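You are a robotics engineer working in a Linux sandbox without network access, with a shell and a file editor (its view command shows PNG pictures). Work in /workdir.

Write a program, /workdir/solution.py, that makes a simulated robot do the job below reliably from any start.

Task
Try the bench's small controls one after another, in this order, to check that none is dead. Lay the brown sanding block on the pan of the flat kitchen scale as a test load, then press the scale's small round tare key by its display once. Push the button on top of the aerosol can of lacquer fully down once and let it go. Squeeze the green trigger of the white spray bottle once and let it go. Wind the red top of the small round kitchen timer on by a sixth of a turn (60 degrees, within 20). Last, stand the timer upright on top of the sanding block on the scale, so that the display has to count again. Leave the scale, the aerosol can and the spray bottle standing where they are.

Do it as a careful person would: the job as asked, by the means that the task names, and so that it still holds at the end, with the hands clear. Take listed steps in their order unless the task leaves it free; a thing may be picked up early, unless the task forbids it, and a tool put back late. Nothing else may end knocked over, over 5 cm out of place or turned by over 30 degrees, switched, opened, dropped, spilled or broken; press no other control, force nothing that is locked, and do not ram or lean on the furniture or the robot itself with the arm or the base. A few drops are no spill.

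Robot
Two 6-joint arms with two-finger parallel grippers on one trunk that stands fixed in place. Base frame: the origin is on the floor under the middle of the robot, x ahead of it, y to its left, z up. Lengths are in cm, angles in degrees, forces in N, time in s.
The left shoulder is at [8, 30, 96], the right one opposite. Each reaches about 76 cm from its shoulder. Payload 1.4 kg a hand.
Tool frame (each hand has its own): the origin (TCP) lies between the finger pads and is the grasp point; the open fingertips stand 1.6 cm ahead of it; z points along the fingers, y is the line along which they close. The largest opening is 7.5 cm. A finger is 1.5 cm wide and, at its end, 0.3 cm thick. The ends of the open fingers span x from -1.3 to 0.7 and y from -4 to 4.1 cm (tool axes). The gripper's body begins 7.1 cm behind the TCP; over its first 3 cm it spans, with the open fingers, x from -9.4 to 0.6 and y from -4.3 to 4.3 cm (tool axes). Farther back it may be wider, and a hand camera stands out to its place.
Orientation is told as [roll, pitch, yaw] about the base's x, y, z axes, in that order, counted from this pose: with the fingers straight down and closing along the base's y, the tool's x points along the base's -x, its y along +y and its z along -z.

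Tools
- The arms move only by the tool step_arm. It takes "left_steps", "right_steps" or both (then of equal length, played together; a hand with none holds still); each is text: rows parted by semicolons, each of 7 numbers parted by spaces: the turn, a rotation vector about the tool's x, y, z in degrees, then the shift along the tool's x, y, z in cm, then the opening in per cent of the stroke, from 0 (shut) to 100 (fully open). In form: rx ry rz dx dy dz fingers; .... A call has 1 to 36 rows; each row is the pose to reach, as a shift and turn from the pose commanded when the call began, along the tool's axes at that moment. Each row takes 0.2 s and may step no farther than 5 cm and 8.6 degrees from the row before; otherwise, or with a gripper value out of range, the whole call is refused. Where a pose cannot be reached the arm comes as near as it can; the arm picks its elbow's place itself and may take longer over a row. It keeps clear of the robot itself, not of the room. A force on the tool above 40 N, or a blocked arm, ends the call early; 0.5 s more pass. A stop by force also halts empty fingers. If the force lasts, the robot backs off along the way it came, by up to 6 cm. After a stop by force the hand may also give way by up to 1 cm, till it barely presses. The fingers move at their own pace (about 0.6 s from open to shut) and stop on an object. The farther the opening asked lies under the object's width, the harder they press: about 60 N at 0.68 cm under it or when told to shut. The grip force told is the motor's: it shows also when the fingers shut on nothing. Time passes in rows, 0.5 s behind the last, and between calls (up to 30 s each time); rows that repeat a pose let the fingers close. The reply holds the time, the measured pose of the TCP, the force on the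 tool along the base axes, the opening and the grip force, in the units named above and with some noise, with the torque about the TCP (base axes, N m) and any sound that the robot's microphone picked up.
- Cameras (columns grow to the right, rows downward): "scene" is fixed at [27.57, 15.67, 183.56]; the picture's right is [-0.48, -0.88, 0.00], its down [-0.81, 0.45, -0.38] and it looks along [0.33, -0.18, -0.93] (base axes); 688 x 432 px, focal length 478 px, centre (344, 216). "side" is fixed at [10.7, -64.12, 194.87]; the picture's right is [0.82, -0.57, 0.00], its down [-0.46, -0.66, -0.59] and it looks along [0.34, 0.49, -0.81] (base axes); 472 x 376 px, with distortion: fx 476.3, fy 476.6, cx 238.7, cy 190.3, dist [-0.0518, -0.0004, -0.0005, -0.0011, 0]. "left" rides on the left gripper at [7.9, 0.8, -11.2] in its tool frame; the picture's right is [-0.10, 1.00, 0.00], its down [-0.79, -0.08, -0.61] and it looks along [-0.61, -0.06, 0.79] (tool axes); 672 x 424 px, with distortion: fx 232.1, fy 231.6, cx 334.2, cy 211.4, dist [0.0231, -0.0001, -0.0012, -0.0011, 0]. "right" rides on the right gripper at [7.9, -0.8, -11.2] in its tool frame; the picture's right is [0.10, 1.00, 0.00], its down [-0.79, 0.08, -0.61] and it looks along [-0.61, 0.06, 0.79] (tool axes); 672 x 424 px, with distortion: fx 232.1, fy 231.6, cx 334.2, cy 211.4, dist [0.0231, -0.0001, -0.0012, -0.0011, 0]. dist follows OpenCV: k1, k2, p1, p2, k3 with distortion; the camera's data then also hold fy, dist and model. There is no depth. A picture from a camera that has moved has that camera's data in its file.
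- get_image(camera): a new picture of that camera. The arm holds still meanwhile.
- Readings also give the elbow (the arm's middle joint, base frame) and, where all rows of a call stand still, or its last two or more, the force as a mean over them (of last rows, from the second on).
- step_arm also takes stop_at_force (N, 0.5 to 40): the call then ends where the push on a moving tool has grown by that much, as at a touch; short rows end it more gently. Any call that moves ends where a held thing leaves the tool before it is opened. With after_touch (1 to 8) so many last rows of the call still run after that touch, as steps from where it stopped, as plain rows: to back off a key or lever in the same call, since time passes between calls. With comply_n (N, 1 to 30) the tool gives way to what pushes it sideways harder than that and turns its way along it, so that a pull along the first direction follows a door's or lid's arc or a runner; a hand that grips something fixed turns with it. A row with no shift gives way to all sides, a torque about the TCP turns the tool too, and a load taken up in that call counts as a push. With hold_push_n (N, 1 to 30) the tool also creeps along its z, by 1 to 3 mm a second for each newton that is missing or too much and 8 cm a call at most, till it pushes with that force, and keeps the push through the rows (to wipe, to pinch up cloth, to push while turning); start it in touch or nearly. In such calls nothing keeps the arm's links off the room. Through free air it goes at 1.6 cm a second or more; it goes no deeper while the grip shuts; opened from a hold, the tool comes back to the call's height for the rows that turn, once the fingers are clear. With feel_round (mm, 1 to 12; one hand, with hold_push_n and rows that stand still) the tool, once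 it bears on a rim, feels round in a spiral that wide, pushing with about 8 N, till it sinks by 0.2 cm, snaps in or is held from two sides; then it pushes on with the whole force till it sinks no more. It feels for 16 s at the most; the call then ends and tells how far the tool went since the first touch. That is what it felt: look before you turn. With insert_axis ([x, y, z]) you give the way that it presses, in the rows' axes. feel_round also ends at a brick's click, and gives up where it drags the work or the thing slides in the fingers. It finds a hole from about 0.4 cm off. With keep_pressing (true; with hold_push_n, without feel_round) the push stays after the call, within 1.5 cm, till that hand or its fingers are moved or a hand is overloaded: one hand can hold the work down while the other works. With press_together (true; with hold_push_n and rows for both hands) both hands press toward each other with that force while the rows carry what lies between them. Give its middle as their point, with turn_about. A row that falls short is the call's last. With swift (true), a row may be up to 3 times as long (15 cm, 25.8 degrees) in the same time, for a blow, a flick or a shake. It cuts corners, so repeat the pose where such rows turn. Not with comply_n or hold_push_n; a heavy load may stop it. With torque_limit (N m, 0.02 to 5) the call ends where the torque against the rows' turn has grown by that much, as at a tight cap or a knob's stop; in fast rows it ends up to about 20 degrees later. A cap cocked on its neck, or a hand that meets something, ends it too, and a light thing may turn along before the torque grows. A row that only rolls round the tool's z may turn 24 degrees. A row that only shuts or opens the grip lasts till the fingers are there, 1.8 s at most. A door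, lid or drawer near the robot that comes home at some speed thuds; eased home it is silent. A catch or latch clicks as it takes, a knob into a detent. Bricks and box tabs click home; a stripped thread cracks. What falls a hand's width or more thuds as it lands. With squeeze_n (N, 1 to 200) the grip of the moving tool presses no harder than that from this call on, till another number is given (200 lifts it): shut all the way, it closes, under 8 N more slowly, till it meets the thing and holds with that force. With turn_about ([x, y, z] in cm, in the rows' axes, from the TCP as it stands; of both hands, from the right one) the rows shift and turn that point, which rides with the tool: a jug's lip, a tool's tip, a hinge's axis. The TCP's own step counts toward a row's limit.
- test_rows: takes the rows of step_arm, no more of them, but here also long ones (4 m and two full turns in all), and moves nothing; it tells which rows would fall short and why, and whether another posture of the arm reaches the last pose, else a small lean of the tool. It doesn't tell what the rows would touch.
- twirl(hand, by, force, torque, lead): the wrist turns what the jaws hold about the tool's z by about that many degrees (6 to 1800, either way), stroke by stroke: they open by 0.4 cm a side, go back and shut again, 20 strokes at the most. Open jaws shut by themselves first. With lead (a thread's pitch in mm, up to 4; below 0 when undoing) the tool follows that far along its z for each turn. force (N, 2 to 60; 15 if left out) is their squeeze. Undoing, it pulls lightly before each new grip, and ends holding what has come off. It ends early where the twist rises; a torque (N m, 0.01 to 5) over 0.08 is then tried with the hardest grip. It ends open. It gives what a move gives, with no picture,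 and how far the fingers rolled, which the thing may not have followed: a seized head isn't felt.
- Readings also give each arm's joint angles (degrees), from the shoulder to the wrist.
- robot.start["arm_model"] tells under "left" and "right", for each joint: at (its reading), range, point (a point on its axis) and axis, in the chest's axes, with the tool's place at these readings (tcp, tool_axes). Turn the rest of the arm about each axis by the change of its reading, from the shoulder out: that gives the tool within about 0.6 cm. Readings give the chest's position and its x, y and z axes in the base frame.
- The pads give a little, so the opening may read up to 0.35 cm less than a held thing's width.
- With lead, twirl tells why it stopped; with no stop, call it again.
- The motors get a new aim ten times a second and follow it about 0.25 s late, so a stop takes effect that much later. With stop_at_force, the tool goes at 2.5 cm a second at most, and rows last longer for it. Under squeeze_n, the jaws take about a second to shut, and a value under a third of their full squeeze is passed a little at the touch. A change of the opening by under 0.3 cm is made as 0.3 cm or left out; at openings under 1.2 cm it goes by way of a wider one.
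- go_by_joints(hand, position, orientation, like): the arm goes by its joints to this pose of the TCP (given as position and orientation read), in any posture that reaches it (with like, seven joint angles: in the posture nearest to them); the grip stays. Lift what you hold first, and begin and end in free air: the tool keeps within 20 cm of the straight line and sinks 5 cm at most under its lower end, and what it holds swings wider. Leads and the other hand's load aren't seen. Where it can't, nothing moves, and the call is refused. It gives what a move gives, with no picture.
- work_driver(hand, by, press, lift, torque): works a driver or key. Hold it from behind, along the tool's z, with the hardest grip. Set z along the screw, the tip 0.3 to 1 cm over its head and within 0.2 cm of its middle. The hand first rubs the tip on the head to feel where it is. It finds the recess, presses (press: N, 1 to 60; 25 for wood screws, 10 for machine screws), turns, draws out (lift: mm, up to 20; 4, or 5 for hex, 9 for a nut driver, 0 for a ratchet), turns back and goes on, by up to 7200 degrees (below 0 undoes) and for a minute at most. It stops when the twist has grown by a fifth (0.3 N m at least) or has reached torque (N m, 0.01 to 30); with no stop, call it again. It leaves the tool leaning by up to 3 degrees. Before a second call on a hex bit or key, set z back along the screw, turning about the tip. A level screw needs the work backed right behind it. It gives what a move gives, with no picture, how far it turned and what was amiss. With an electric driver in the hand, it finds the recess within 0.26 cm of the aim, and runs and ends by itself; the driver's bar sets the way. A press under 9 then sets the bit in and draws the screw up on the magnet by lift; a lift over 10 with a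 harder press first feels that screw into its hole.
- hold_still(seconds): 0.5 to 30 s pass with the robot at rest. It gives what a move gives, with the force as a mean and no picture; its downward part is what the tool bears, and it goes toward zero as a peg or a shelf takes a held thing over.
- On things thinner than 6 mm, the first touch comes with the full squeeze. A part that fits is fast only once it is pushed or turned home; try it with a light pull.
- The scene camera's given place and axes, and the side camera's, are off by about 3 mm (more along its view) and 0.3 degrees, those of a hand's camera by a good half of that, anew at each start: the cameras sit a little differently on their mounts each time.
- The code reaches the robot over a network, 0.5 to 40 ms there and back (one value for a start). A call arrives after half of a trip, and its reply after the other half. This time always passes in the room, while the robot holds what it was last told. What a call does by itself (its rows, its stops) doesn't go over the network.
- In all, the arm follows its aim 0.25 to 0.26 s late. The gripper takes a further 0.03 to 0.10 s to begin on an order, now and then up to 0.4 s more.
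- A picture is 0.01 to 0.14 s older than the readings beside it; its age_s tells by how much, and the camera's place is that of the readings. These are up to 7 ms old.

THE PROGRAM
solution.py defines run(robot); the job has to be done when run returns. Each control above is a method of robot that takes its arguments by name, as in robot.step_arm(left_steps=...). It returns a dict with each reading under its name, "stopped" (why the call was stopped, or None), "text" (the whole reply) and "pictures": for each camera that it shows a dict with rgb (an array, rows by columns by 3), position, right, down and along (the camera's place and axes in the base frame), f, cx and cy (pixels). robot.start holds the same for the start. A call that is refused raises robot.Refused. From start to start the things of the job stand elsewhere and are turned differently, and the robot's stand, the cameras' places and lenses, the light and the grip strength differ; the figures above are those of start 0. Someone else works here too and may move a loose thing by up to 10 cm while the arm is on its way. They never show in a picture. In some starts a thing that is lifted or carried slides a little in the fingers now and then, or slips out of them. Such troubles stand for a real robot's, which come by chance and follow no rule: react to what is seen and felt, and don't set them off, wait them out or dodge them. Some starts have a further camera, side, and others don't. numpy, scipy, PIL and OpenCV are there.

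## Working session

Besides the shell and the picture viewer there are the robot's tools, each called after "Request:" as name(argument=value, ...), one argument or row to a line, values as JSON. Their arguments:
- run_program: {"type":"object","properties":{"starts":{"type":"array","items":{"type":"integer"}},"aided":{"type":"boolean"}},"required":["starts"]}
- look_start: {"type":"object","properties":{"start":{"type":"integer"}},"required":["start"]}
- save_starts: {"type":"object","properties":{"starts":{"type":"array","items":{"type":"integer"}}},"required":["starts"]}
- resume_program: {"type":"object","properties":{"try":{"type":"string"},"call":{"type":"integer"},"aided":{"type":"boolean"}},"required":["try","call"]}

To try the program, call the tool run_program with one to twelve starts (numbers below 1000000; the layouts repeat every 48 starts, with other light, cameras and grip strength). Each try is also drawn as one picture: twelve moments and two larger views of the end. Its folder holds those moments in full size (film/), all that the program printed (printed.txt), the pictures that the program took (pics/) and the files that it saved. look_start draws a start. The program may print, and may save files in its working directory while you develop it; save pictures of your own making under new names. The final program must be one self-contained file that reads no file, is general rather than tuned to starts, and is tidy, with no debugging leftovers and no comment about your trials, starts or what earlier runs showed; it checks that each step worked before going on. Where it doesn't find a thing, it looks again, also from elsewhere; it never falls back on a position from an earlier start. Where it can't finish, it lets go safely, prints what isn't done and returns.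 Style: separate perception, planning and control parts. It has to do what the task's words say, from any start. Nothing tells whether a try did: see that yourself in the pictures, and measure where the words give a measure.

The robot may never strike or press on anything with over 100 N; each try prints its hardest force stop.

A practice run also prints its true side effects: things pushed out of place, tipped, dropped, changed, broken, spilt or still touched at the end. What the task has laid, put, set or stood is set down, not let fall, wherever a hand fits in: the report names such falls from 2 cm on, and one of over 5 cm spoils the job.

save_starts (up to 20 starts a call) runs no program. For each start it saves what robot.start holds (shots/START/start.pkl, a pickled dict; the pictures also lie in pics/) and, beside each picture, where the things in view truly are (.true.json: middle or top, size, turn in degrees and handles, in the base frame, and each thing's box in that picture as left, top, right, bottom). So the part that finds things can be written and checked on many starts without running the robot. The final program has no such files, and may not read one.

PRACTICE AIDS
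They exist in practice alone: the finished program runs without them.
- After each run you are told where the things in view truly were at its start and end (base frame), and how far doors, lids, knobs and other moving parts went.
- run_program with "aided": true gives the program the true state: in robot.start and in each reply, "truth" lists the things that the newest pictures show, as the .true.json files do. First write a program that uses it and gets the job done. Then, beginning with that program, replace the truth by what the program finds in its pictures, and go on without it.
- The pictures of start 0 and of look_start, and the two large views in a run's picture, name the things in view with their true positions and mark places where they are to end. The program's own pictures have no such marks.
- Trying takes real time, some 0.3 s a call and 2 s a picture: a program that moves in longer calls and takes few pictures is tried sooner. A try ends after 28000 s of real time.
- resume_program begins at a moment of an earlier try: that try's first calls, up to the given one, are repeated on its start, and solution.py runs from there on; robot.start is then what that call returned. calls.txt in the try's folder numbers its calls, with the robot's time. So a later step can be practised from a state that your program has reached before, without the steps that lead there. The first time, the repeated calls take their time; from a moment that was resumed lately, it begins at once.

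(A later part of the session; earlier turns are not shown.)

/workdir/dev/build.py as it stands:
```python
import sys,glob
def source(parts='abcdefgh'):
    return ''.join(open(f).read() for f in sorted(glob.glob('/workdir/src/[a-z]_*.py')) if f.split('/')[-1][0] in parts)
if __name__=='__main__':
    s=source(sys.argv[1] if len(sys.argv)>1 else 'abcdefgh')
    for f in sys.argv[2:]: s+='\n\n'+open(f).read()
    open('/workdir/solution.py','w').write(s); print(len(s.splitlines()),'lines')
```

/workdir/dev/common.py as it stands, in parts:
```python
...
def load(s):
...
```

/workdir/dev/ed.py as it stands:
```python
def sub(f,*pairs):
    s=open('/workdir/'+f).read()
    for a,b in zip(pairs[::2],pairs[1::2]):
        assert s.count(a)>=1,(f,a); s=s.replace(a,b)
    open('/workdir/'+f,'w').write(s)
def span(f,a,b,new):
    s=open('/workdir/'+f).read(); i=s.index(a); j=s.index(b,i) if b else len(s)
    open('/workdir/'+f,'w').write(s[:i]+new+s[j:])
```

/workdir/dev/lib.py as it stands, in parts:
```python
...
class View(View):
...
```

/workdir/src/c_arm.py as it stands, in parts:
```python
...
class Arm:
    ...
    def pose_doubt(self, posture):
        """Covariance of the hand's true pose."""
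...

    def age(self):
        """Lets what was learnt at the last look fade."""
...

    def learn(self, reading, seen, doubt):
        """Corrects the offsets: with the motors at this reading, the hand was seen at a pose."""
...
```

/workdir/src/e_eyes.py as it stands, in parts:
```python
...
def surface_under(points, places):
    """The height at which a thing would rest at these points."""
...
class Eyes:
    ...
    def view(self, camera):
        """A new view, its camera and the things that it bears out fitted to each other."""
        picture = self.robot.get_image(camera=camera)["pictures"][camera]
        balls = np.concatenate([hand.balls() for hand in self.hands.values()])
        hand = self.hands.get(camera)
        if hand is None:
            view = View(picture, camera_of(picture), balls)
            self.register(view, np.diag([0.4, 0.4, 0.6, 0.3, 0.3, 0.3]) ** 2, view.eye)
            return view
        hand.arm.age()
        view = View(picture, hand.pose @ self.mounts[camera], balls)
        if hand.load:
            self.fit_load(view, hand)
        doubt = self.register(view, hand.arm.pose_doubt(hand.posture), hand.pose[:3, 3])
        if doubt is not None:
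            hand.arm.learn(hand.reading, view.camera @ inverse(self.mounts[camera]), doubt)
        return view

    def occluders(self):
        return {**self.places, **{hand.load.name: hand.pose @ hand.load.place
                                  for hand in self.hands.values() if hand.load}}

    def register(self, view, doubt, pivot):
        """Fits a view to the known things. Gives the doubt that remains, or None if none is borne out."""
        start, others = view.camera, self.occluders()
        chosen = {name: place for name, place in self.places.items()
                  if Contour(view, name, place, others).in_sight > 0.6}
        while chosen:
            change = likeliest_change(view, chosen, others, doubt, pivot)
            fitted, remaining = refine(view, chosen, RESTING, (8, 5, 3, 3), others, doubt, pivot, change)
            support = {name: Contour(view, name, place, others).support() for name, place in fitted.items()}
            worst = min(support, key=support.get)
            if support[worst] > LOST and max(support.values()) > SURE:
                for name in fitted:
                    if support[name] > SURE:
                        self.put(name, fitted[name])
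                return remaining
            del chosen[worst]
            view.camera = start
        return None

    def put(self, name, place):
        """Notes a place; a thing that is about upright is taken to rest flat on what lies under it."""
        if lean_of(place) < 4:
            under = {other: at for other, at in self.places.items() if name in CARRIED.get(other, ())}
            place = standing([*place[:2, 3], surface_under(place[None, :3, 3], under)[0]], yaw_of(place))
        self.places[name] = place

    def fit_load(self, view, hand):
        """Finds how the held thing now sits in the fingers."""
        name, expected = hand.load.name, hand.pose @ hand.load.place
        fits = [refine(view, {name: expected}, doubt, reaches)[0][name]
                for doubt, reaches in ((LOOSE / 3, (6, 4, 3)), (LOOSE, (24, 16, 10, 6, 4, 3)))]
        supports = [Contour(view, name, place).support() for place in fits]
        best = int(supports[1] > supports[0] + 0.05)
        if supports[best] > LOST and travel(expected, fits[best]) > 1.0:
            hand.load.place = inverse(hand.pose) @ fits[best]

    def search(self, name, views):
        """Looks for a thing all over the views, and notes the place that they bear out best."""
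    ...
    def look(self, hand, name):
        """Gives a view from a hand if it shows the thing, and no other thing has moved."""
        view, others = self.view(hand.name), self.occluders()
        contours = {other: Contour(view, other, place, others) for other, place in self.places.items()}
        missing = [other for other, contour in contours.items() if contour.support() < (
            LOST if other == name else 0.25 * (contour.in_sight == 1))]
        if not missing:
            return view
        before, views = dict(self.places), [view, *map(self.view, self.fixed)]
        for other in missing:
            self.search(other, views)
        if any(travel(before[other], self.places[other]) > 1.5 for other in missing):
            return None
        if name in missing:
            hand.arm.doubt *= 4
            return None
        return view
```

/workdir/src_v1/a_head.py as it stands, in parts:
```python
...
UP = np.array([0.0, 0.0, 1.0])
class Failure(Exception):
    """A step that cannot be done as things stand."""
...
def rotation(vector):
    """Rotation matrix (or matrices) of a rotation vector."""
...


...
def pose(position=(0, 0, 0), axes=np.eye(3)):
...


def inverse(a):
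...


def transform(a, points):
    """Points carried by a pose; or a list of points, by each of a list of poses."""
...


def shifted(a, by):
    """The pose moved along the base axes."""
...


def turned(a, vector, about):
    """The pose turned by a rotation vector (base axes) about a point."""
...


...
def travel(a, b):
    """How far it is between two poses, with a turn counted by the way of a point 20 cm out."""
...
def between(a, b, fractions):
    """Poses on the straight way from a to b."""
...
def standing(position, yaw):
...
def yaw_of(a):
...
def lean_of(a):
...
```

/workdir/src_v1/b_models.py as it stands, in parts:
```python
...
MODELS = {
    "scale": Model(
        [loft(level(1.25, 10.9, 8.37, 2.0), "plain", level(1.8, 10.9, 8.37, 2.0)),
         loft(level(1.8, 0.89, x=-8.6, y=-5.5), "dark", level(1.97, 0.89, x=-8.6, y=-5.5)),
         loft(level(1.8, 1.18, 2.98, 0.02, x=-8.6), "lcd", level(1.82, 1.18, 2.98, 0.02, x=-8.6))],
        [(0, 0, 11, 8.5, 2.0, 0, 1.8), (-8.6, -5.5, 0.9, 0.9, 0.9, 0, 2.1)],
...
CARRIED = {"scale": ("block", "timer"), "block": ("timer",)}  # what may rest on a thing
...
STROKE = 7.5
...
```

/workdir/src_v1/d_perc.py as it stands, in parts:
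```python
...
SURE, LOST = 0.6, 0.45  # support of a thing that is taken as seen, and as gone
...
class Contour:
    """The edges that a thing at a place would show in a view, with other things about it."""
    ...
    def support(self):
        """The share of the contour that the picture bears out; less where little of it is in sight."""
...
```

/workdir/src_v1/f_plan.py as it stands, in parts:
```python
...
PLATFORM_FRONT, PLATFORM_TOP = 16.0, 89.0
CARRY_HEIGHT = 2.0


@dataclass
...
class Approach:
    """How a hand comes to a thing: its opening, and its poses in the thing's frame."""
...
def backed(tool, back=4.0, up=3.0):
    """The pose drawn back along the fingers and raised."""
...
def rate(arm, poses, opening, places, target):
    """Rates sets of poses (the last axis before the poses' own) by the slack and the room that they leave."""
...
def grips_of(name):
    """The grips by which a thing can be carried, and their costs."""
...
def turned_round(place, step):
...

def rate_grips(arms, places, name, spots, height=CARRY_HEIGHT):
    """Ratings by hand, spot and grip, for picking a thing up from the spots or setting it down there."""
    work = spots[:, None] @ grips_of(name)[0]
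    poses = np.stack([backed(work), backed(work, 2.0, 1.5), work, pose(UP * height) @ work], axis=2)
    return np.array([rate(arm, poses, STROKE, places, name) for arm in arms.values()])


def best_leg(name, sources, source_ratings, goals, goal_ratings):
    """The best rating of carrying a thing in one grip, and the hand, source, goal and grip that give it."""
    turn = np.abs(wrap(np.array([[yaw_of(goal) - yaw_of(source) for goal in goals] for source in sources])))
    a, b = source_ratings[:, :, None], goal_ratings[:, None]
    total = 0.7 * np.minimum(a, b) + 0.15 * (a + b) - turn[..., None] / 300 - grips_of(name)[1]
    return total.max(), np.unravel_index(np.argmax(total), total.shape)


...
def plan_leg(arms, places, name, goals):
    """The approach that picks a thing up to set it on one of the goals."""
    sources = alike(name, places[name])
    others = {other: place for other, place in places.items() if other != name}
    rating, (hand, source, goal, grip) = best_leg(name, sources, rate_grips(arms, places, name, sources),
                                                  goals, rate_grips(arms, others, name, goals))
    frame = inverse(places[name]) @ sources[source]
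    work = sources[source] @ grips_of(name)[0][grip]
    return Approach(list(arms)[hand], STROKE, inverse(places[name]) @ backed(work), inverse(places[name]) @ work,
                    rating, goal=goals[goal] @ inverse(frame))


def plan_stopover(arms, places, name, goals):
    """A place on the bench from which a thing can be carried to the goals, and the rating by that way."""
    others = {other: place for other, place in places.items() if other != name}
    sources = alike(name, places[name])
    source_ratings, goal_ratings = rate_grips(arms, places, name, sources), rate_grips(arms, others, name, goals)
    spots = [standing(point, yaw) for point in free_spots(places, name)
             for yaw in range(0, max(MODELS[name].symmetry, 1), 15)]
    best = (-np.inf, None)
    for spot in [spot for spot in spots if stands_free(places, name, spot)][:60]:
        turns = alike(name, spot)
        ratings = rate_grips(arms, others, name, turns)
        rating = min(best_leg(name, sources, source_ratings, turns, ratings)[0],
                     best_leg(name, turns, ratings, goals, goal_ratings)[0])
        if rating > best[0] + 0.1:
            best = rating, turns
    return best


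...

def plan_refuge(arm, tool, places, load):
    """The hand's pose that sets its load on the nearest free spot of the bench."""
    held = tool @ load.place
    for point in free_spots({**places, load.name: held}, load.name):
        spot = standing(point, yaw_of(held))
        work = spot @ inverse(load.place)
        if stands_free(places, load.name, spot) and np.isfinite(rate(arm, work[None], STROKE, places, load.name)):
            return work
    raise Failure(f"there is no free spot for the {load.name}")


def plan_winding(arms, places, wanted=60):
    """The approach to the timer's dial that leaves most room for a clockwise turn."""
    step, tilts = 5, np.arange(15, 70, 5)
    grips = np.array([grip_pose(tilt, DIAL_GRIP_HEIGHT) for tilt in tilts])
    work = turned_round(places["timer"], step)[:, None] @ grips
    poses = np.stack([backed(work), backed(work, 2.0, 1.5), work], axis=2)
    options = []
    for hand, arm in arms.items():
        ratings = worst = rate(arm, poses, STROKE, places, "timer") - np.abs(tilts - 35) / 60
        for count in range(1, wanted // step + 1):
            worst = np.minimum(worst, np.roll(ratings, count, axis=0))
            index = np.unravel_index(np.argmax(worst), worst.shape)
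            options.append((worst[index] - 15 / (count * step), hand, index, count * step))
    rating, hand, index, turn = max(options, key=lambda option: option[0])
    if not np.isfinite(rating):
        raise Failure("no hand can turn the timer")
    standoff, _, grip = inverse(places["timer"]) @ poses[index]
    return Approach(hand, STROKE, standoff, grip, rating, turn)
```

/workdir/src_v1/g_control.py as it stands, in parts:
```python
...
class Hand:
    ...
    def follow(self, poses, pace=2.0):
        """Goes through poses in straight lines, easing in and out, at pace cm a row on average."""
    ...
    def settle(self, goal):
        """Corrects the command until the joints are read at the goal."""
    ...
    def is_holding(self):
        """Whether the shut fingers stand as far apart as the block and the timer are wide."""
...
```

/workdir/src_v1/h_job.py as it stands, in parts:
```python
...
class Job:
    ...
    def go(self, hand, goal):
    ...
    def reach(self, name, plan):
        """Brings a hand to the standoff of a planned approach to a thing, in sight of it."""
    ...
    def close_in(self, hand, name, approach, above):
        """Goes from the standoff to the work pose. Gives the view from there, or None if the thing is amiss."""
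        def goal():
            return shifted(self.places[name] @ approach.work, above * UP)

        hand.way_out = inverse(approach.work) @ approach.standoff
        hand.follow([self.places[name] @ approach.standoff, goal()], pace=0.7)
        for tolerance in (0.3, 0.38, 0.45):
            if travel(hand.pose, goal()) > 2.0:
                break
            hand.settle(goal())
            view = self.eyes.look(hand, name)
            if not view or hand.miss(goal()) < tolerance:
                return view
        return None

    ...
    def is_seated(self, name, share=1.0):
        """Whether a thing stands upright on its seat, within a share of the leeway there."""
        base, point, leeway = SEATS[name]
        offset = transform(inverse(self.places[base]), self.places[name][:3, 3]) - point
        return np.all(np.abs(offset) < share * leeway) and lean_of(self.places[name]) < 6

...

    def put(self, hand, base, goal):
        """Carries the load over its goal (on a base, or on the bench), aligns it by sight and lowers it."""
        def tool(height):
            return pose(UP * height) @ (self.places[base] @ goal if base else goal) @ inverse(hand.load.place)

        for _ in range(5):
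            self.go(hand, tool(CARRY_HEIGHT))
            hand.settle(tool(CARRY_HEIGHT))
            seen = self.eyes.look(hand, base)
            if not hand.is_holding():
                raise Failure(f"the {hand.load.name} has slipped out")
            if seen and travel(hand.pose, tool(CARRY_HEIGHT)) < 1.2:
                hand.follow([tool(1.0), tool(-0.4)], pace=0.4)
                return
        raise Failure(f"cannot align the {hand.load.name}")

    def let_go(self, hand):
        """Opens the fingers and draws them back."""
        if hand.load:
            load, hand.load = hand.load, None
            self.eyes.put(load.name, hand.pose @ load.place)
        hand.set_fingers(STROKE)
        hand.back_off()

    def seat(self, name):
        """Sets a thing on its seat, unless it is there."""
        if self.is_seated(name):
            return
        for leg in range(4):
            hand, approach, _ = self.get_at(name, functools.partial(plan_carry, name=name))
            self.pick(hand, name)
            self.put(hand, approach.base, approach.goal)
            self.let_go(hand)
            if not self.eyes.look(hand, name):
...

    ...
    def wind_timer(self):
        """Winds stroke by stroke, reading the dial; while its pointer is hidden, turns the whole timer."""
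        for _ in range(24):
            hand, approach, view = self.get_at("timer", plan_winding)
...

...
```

```bash
cd /workdir/dev; export OMP_NUM_THREADS=1; (time python3 t4.py) > ../out/t4_before.txt 2>&1; cat > p1.py <<'E'
from ed import *
# second-chance registration, things always rest flat
span('src/e_eyes.py','        hand.arm.age()\n','    def occluders','''        hand.arm.age()
        view = View(picture, hand.pose @ self.mounts[camera], balls)
        if hand.load:
            self.fit_load(view, hand)
        self.locate(hand, view)
        return view

    def locate(self, hand, view, enough=SURE):
        """Corrects an arm's offsets by where its camera must have been for this view."""
        view.camera = hand.pose @ self.mounts[hand.name]
        doubt = self.register(view, hand.arm.pose_doubt(hand.posture), hand.pose[:3, 3], enough)
        if doubt is not None:
            hand.arm.learn(hand.reading, view.camera @ inverse(self.mounts[hand.name]), doubt)

''')
sub('src/e_eyes.py','def register(self, view, doubt, pivot):','def register(self, view, doubt, pivot, enough=SURE):',
 'max(support.values()) > SURE:','max(support.values()) > enough:')
span('src/e_eyes.py','    def put(self, name, place):','    def fit_load','''    def put(self, name, place):
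        """Notes a place, taking the thing to rest flat on what lies under it."""
        under = {other: at for other, at in self.places.items() if name in CARRIED.get(other, ())}
        self.places[name] = standing([*place[:2, 3], surface_under(place[None, :3, 3], under)[0]], yaw_of(place))

''')
span('src/e_eyes.py','        before, views = dict(self.places)','\n\n\n' if 0 else None,'''        before, views = dict(self.places), [view, *map(self.view, self.fixed)]
        found = {other: self.search(other, views) for other in missing}
        if any(travel(before[other], self.places[other]) > 1.5 for other in missing):
            return None
        if name not in missing:
            return view
        hand.arm.doubt *= 4
        if found[name]:  # it has not moved, so the hand is not where it is read
            self.locate(hand, view, LOST)
        return view if Contour(view, name, self.places[name], self.occluders()).support() > LOST else None


''')
# straight-down approaches to the loose things
sub('src/f_plan.py','CARRY_HEIGHT = 2.0\n','CARRY_HEIGHT = 2.0\nSTANDOFFS = {"block": 5.0, "timer": 6.5, "dial": 4.5}  # straight above, so that a finger that brushes turns nothing\n')
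span('src/f_plan.py','def rate_grips','def best_leg','''def descents(work, height):
    """The poses on the way down to each work pose from a height, along a new axis before the poses' own."""
    return np.stack([shifted(work, share * height * UP) for share in (1, 0.4, 0)], axis=-3)


def rate_grips(arms, places, name, spots):
    """Ratings by hand, spot and grip, for picking a thing up from the spots or setting it down there."""
    poses = descents(spots[:, None] @ grips_of(name)[0], STANDOFFS[name])
    return np.array([rate(arm, poses, STROKE, places, name) for arm in arms.values()])


''')
span('src/f_plan.py','    work = sources[source] @ grips_of','def plan_stopover','''    standoff, _, work = descents(frame @ grips_of(name)[0][grip], STANDOFFS[name])
    return Approach(list(arms)[hand], STROKE, standoff, work, rating, goal=goals[goal] @ inverse(frame))


''')
sub('src/f_plan.py','''    work = turned_round(places["timer"], step)[:, None] @ grips
    poses = np.stack([backed(work), backed(work, 2.0, 1.5), work], axis=2)
''','''    poses = descents(turned_round(places["timer"], step)[:, None] @ grips, STANDOFFS["dial"])
''')
sub('src/f_plan.py','def plan_refuge','''def plan_setting(arm, places, load, work, goal):
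    """The hand's pose that sets its load on a goal, making up for as much of a slide in the fingers as it can.

    The pose work, in the load's frame, is the grip as it was planned.
    """
    foot = MODELS[load.name].edges[:, :3] * [1, 1, 0]
    for tool in between(goal @ inverse(load.place), goal @ work, np.linspace(0, 1, 4)):
        for turn in (0, -10, 10, -20, 20):
            held = tool @ load.place
            lowest = np.r_[held[:2, 3], transform(held, foot)[:, 2].min()]
            setting = shifted(turned(tool, turn * UP, lowest), goal[:3, 3] - lowest)
            if np.isfinite(rate(arm, descents(setting, CARRY_HEIGHT), STROKE, places, load.name)):
                return setting
    raise Failure(f"the {load.name} cannot be set down in this grip")


def plan_refuge''')
span('src/h_job.py','    def put(self, hand, base, goal):','    def let_go','''    def put(self, hand, approach):
        """Carries the load over its goal (on a base, or on the bench), aligns it by sight and lowers it."""
        def tool(height):
            goal = self.places[approach.base] @ approach.goal if approach.base else approach.goal
            return shifted(plan_setting(hand.arm, self.places, hand.load, approach.work, goal), height * UP)

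        for _ in range(5):
            self.go(hand, tool(CARRY_HEIGHT))
            hand.settle(tool(CARRY_HEIGHT))
            seen = self.eyes.look(hand, approach.base)
            if not hand.is_holding():
                raise Failure(f"the {hand.load.name} has slipped out")
            if seen and travel(hand.pose, tool(CARRY_HEIGHT)) < 1.2:
                hand.follow([tool(1.0), tool(-0.4)], pace=0.4)
                return
        raise Failure(f"cannot align the {hand.load.name}")

''')
sub('src/h_job.py','self.put(hand, approach.base, approach.goal)','self.put(hand, approach)',
'''        hand.way_out = inverse(approach.work) @ approach.standoff
        hand.follow([self.places[name] @ approach.standoff, goal()], pace=0.7)
''','''        hand.follow([self.places[name] @ approach.standoff], pace=0.7)
        hand.settle(self.places[name] @ approach.standoff)
        hand.way_out = inverse(approach.work) @ approach.standoff
        hand.follow([goal()], pace=0.7)
''',' and lean_of(self.places[name]) < 6','','range(24)','range(40)')
E
python3 p1.py; (time python3 t4.py) > ../out/t4_after.txt 2>&1; paste -d'\n' <(cut -d'|' -f1,2,3,6,7,8 ../out/t4_before.txt | sed 's/| s [^|]*//; s/| b [^|]*//') <(cut -d'|' -f1,2,3,6,7,8 ../out/t4_after.txt| sed 's/| s [^|]*//; s/| b [^|]*//') | tail -n +9 | head -100
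```

```text
0 | B(57,15,18) l r2.2 az18 t45 off0.0>-10 | W l r2.4 az6 t35 30 | T l r2.5 az-13 t45 z3.3 0s
0 | B(57,15,18) l r2.2 az18 t45 off0.0>-19 | W l r2.3 az1 t45 40 | T l r2.4 az-3 t50 z3.3 0s
1 | B(44,20,-6) l r2.5 az-6 t30 off0.0>-10 | W l r2.3 az19 t55 50 | T l r2.4 az-6 t50 z3.3 0s
1 | B(44,20,-6) l r2.5 az-6 t30 off0.0>-19 | W l r2.2 az23 t60 60 | T l r2.3 az-15 t55 z4.2 0s
2 | B(40,20,0) l r2.6 az0 t25 off0.0>0 | W l r2.6 az31 t30 60 | T l r3.0 az-28 t25 z3.5 1s
2 | B(40,20,0) l r2.6 az0 t25 off0.0>0 | W l r2.6 az-19 t35 60 | T l r3.0 az-28 t25 z3.5 0s
3 | B(46,10,173) l r2.4 az-7 t40 off0.0>160 | W l r2.5 az4 t40 50 | T l r2.6 az-40 t40 z3.4 1s
3 | B(46,10,173) l r2.3 az-7 t45 off0.0>170 | W l r2.2 az9 t45 30 | T l r2.5 az-20 t45 z3.3 0s
4 | B(56,8,-173) r r2.3 az6 t50 off0.0>-170 | W l r2.1 az-28 t45 25 | T l r2.4 az-28 t50 z3.3 0s
4 | B(56,8,-173) r r2.2 az6 t50 off0.0>-170 | W l r2.0 az-28 t50 25 | T l r2.2 az-38 t55 z4.2 0s
5 | B(48,9,-89) r r2.3 az90 t40 off0.0>-110 | W l r2.2 az-26 t40 25 | T l r2.6 az-26 t40 z3.4 0s
5 | B(48,9,-89) r r2.3 az90 t40 off0.0>-110 | W l r2.1 az-26 t45 30 | T l r2.5 az-26 t45 z3.3 0s
6 | B(48,10,-15) l r2.4 az-15 t40 off0.0>-19 | W l r2.5 az6 t30 40 | T l r2.6 az-43 t40 z3.4 0s
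6 | B(48,10,-15) l r2.4 az-15 t45 off0.0>-19 | W l r2.1 az-37 t45 30 | T l r2.5 az-43 t45 z3.3 0s
7 | B(53,19,-89) l r1.5 az-89 t30 off3.0>-40 | stop 2.1(53,19,0) | W l r2.2 az19 t50 30 | T l r2.5 az-6 t45 z3.3 1s
7 | B(53,19,-89) l r1.3 az-89 t35 off3.0>-40 | stop 2.2(53,19,0) | W l r2.1 az23 t55 40 | T l r2.4 az-6 t50 z3.3 1s
8 | B(48,19,-89) l r1.8 az-89 t25 off3.0>-59 | stop 2.3(54,22,45) | W l r2.5 az36 t35 60 | T l r2.8 az-2 t35 z3.4 2s
8 | B(48,19,-89) l r1.8 az-89 t25 off3.0>-50 | stop 2.2(48,19,0) | W l r2.3 az2 t45 40 | T l r2.8 az-2 t35 z3.4 2s
9 | B(49,16,-7) l r2.3 az-7 t45 off0.0>-10 | W l r2.0 az-14 t55 30 | T l r2.5 az-14 t45 z3.3 0s
9 | B(49,16,-7) l r2.3 az-7 t45 off0.0>-19 | W l r1.9 az-14 t55 25 | T l r2.4 az-14 t50 z3.3 0s
10 | B(43,14,-10) l r2.5 az-11 t35 off0.0>-10 | W l r2.6 az7 t35 45 | T l r2.8 az-21 t35 z3.4 0s
10 | B(43,14,-10) l r2.4 az-11 t35 off0.0>-30 | W l r2.5 az12 t40 60 | T l r2.7 az-21 t40 z3.4 0s
11 | B(46,8,168) l r2.4 az-12 t40 off0.0>160 | W l r2.6 az8 t35 60 | T l r2.6 az-36 t40 z3.4 1s
11 | B(46,8,168) l r2.3 az-12 t45 off0.0>160 | W l r2.6 az8 t35 60 | T l r2.4 az-46 t45 z3.3 0s
12 | B(48,19,-89) l r1.8 az-89 t25 off3.0>-59 | stop 2.3(54,22,45) | W l r2.6 az26 t30 55 | T l r2.9 az-29 t30 z3.5 1s
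12 | B(48,19,-89) l r1.8 az-89 t25 off3.0>-50 | stop 2.2(48,19,0) | W l r2.3 az15 t30 35 | T l r2.8 az-29 t35 z3.4 1s
13 | B(45,10,-172) r r2.4 az7 t30 off0.0>-170 | W l r2.6 az10 t35 60 | T l r2.8 az-14 t35 z3.4 1s
13 | B(45,10,-172) r r2.4 az7 t35 off0.0>-170 | W l r2.6 az10 t35 60 | T l r2.7 az-34 t35 z3.4 0s
14 | B(43,14,-89) r r2.4 az90 t35 off0.0>-100 | W l r2.6 az17 t30 60 | T l r2.9 az-42 t30 z3.5 1s
14 | B(43,14,-89) r r2.3 az90 t40 off0.0>-90 | W l r2.6 az17 t30 60 | T l r2.9 az-42 t30 z3.5 0s
15 | B(46,20,176) l r2.6 az-4 t25 off0.0>170 | W l r2.7 az25 t35 60 | T l r3.0 az-14 t25 z3.5 1s
15 | B(46,20,176) l r2.6 az-4 t25 off0.0>170 | W l r2.7 az25 t35 60 | T l r2.9 az-14 t30 z3.5 0s
16 | B(38,10,19) r r2.6 az19 t25 off0.0>19 | W l r2.6 az16 t30 60 | T l r2.8 az-39 t35 z3.4 1s
16 | B(38,10,19) r r2.6 az19 t25 off0.0>19 | W l r2.6 az16 t30 60 | T l r2.7 az-38 t35 z3.4 1s
17 | B(50,16,-174) l r2.3 az6 t45 off0.0>170 | W l r2.3 az-2 t45 35 | T l r2.5 az-12 t45 z3.3 0s
17 | B(50,16,-174) l r2.3 az6 t45 off0.0>160 | W l r2.2 az-2 t50 35 | T l r2.4 az-2 t50 z3.3 0s
18 | B(48,14,-89) r r2.0 az90 t45 off0.0>-100 | W l r2.6 az22 t30 55 | T l r2.8 az-31 t35 z3.4 1s
18 | B(48,14,-89) r r1.8 az90 t45 off1.5>-100 | stop 2.2(48,14,0) | W l r2.4 az13 t30 35 | T l r2.6 az-22 t40 z3.4 1s
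19 | B(48,14,-89) r r2.0 az90 t45 off0.0>-100 | W l r2.4 az14 t50 55 | T l r2.5 az-15 t45 z3.3 0s
19 | B(48,14,-89) r r1.8 az90 t45 off1.5>-100 | stop 2.2(48,14,0) | W l r2.3 az4 t50 40 | T l r2.4 az-15 t50 z3.3 2s
20 | B(48,15,176) l r2.4 az-4 t35 off0.0>170 | W l r2.6 az19 t30 60 | T l r2.7 az3 t35 z3.4 1s
20 | B(48,15,176) l r2.4 az-4 t35 off0.0>149 | W l r2.6 az14 t30 55 | T l r2.6 az3 t40 z3.4 0s
21 | B(43,14,-89) r r2.4 az90 t35 off0.0>-100 | W l r2.6 az0 t35 60 | T l r2.9 az-20 t30 z3.5 1s
21 | B(43,14,-89) r r2.3 az90 t40 off0.0>-90 | W l r2.6 az0 t35 60 | T l r2.9 az-30 t30 z3.5 0s
22 | B(48,9,8) r r2.4 az8 t40 off0.0>9 | W l r2.3 az-6 t45 35 | T l r2.4 az-17 t50 z3.3 0s
22 | B(48,9,8) r r2.3 az8 t40 off0.0>19 | W l r2.2 az-6 t50 35 | T l r2.3 az-27 t55 z4.2 0s
23 | B(50,15,-177) l r2.3 az2 t45 off0.0>170 | W l r1.7 az30 t60 20 | T l r2.4 az-29 t50 z3.3 0s
23 | B(50,15,-177) l r2.3 az2 t45 off0.0>160 | W l r1.7 az-24 t60 20 | T l r2.3 az-29 t55 z4.2 0s
24 | B(53,16,-13) l r2.4 az-12 t45 off0.0>-19 | W l r2.4 az-5 t40 35 | T l r2.5 az-11 t45 z3.3 0s
24 | B(53,16,-13) l r2.4 az-13 t45 off0.0>-19 | W l r2.3 az-5 t45 40 | T l r2.4 az-11 t50 z3.3 0s
25 | B(53,20,18) l r2.4 az17 t30 off0.0>0 | W l r2.6 az4 t35 60 | T l r2.9 az-20 t30 z3.5 1s
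25 | B(53,20,18) l r2.4 az18 t35 off0.0>10 | W l r2.6 az4 t35 60 | T l r2.8 az-11 t35 z3.4 0s
26 | B(55,19,168) l r2.4 az-12 t40 off0.0>160 | W l r2.6 az23 t35 55 | T l r2.6 az-7 t40 z3.4 0s
26 | B(55,19,168) l r2.4 az-12 t40 off0.0>160 | W l r2.6 az23 t35 45 | T l r2.5 az-7 t45 z3.3 0s
27 | B(48,20,-13) l r2.4 az-13 t40 off0.0>-20 | W l r2.0 az13 t55 30 | T l r2.4 az-5 t50 z3.3 0s
27 | B(48,20,-13) l r2.4 az-13 t40 off0.0>-20 | W l r2.2 az18 t60 55 | T l r2.3 az-16 t55 z4.2 0s
28 | B(48,11,-13) l r2.3 az-13 t50 off0.0>-20 | W l r2.6 az35 t35 60 | T l r2.1 az-74 t55 z4.2 0s
28 | B(48,11,-13) l r2.2 az-13 t50 off0.0>-30 | W l r2.6 az35 t35 60 | T l r2.0 az-74 t55 z4.2 0s
29 | B(48,9,-89) r r2.3 az90 t40 off0.0>-110 | W l r2.5 az9 t45 55 | T l r2.6 az-15 t40 z3.4 0s
29 | B(48,9,-89) r r2.3 az90 t40 off0.0>-110 | W l r2.4 az14 t50 60 | T l r2.5 az-25 t45 z3.3 0s
30 | B(45,9,-2) l r2.4 az-2 t35 off0.0>0 | W l r2.4 az13 t50 60 | T l r2.5 az-15 t45 z3.3 1s
30 | B(45,9,-2) l r2.4 az-2 t35 off0.0>-10 | W l r2.4 az9 t50 50 | T l r2.5 az-15 t45 z3.3 0s
31 | B(43,14,18) r r2.4 az18 t35 off0.0>19 | W l r2.5 az21 t35 50 | T l r2.8 az-28 t35 z3.4 0s
31 | B(43,14,18) r r2.4 az18 t40 off0.0>19 | W l r2.3 az-3 t40 30 | T l r2.6 az-8 t40 z3.4 0s
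32 | B(50,14,6) l r2.4 az6 t35 off0.0>-10 | W l r2.5 az22 t45 55 | T l r2.7 az-6 t40 z3.4 0s
32 | B(50,14,6) l r2.4 az6 t40 off0.0>0 | W l r2.4 az28 t50 60 | T l r2.5 az-6 t45 z3.3 0s
33 | B(48,14,-89) r r2.0 az90 t45 off0.0>-100 | W l r2.6 az24 t30 60 | T l r2.8 az-41 t35 z3.4 1s
33 | B(48,14,-89) r r1.8 az90 t45 off1.5>-100 | stop 2.2(48,14,0) | W l r2.6 az24 t30 60 | T l r2.6 az-30 t40 z3.4 1s
34 | B(51,15,-8) l r2.4 az-8 t45 off0.0>-10 | W l r1.5 az-21 t60 20 | T l r2.3 az-26 t55 z4.2 0s
34 | B(51,15,-8) l r2.3 az-8 t45 off0.0>-19 | W l r2.2 az18 t60 50 | T l r2.3 az-5 t55 z4.2 0s
35 | B(43,9,-89) r r2.5 az90 t25 off0.0>-100 | W l r2.5 az7 t45 55 | T l r2.6 az-22 t40 z3.4 1s
35 | B(43,9,-89) r r2.4 az90 t30 off0.0>-100 | W l r2.4 az13 t50 60 | T l r2.5 az-22 t45 z3.3 0s
36 | B(48,9,-89) r r2.3 az90 t40 off0.0>-110 | W l r2.7 az23 t35 60 | T l r2.5 az-56 t40 z3.4 1s
36 | B(48,9,-89) r r2.3 az90 t40 off0.0>-110 | W l r2.7 az23 t35 60 | T l r2.4 az-56 t45 z3.3 0s
37 | B(50,10,160) l r2.3 az-20 t50 off0.0>160 | W l r2.0 az34 t50 25 | T l r2.4 az-40 t50 z3.3 0s
37 | B(50,10,160) l r2.2 az-20 t50 off0.0>149 | W l r2.0 az34 t50 25 | T l r2.1 az-60 t55 z4.2 0s
38 | B(55,13,172) l r2.4 az-7 t45 off0.0>170 | W l r2.0 az31 t50 25 | T l r2.4 az12 t45 z3.3 0s
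38 | B(55,13,172) l r2.3 az-7 t45 off0.0>160 | W l r2.0 az36 t55 30 | T l r2.3 az-48 t50 z3.3 0s
39 | B(41,9,17) r r2.6 az17 t25 off0.0>19 | W l r2.5 az15 t45 60 | T l r2.7 az-18 t40 z3.4 1s
39 | B(41,9,17) r r2.6 az17 t25 off0.0>19 | W l r2.4 az10 t45 50 | T l r2.5 az-18 t45 z3.3 0s
40 | B(38,20,-1) l r2.6 az0 t25 off0.0>0 | W l r2.6 az37 t35 60 | T l r3.0 az-13 t25 z3.5 1s
40 | B(38,20,-1) l r2.6 az0 t25 off0.0>0 | W l r2.6 az37 t35 60 | T l r3.0 az-13 t25 z3.5 1s
41 | B(43,20,-10) l r2.6 az-11 t25 off0.0>-10 | W l r2.7 az18 t35 60 | T l r3.0 az-21 t25 z3.5 1s
41 | B(43,20,-10) l r2.6 az-11 t25 off0.0>-10 | W l r2.7 az18 t35 60 | T l r3.0 az-21 t25 z3.5 1s
42 | B(48,9,-89) r r2.3 az90 t40 off0.0>-110 | W l r2.2 az12 t60 50 | T l r2.3 az-18 t55 z4.2 0s
42 | B(48,9,-89) r r2.3 az90 t40 off0.0>-110 | W l r2.1 az6 t60 40 | T l r2.1 az-17 t55 z4.2 0s
43 | B(39,14,10) l r2.5 az11 t25 off0.0>-10 | W l r2.7 az21 t35 60 | T l r2.9 az-18 t30 z3.5 1s
43 | B(39,14,10) l r2.5 az11 t30 off0.0>0 | W l r2.7 az21 t35 60 | T l r2.9 az-28 t30 z3.5 0s
44 | B(43,14,-89) r r2.4 az90 t35 off0.0>-100 | W l r2.6 az-1 t35 60 | T l r2.9 az-20 t30 z3.5 1s
44 | B(43,14,-89) r r2.3 az90 t40 off0.0>-90 | W l r2.6 az-1 t35 60 | T l r2.9 az-31 t30 z3.5 0s
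45 | B(48,9,-89) r r2.3 az90 t40 off0.0>-110 | W l r2.2 az12 t60 60 | T l r2.3 az-27 t55 z4.2 0s
45 | B(48,9,-89) r r2.3 az90 t40 off0.0>-110 | W l r2.2 az7 t60 50 | T l r2.3 az-17 t55 z4.2 0s
46 | B(50,20,-1) l r2.5 az0 t30 off0.0>0 | W l r2.5 az31 t45 60 | T l r2.7 az1 t40 z3.4 0s
46 | B(50,20,-1) l r2.5 az0 t30 off0.0>-19 | W l r2.5 az27 t45 55 | T l r2.6 az1 t40 z3.4 0s
47 | B(48,9,-89) r r2.3 az90 t40 off0.0>-110 | W l r2.3 az18 t55 60 | T l r2.4 az-6 t50 z3.3 0s
47 | B(48,9,-89) r r2.3 az90 t40 off0.0>-110 | W l r2.3 az14 t55 50 | T l r2.4 az-6 t50 z3.3 0s


real	0m14.740s
real	0m12.310s
```

```bash
cd /workdir/dev; export OMP_NUM_THREADS=1; cat > p2.py <<'E'
from ed import *
span('src/f_plan.py','def descents','def best_leg','''def descents(work, height):
    """Poses on the way down from a height to each work pose, along a new axis before the poses' own.

    The fingertips sink straight, so that they turn nothing if they brush it; the hand leans back to spare reach.
    """
    return np.stack([shifted(work @ pose(axes=rotation([0, -1.8 * up, 0])), up * UP)
                     for up in (height, 0.4 * height, 0)], axis=-3)


def rate_grips(arms, places, name, spots):
    """Ratings by hand, spot and grip, for picking a thing up from the spots or setting it down there."""
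    work = spots[:, None] @ grips_of(name)[0]
    poses = np.concatenate([shifted(work, CARRY_HEIGHT * UP)[:, :, None], descents(work, STANDOFFS[name])], axis=2)
    return np.array([rate(arm, poses, STROKE, places, name) for arm in arms.values()])


''')
sub('src/f_plan.py','  # straight above, so that a finger that brushes turns nothing','',
'''            if np.isfinite(rate(arm, descents(setting, CARRY_HEIGHT), STROKE, places, load.name)):
''','''            if np.isfinite(rate(arm, np.array([shifted(setting, CARRY_HEIGHT * UP), setting]), STROKE, places, load.name)):
''')
E
python3 p2.py; (time python3 t4.py) > ../out/t4_after.txt 2>&1; python3 - <<'E'
import re,numpy as np
for f in ('before','after'):
    L=[l for l in open('/workdir/out/t4_%s.txt'%f) if ' | B(' in l]
    g=lambda p:np.array([[float(x) for x in re.search(p,l).groups()] for l in L])
    B=g(r'\) [lr] r(\S+) az\S+ t(\d+) off'); W=g(r'W [lr] r(\S+) az\S+ t(\d+) (\d+)'); T=g(r'T [lr] r(\S+) az\S+ t(\d+) z(\S+)')
    print(f,B.mean(0).round(2),B.min(0),W.mean(0).round(2),W.min(0),T.mean(0).round(2),T.min(0),T.max(0))
E
```

```text
before [ 2.34 36.67] [ 1.5 25. ] [ 2.41 41.46 49.06] [ 1.5 30.  20. ] [ 2.63 40.21  3.46] [ 2.1 25.   3.3] [ 3.  55.   4.2]
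after [ 2.34 36.56] [ 1.5 25. ] [ 2.44 41.25 51.04] [ 1.8 30.  20. ] [ 2.63 40.21  3.46] [ 2.1 25.   3.3] [ 3.  55.   4.2]
```

```bash
cd /workdir; python3 dev/build.py abcdefgh dev/wrap.py; python3 -m pyflakes solution.py 2>&1 | head
```

```text
1735 lines
python3.13: No module named pyflakes
```

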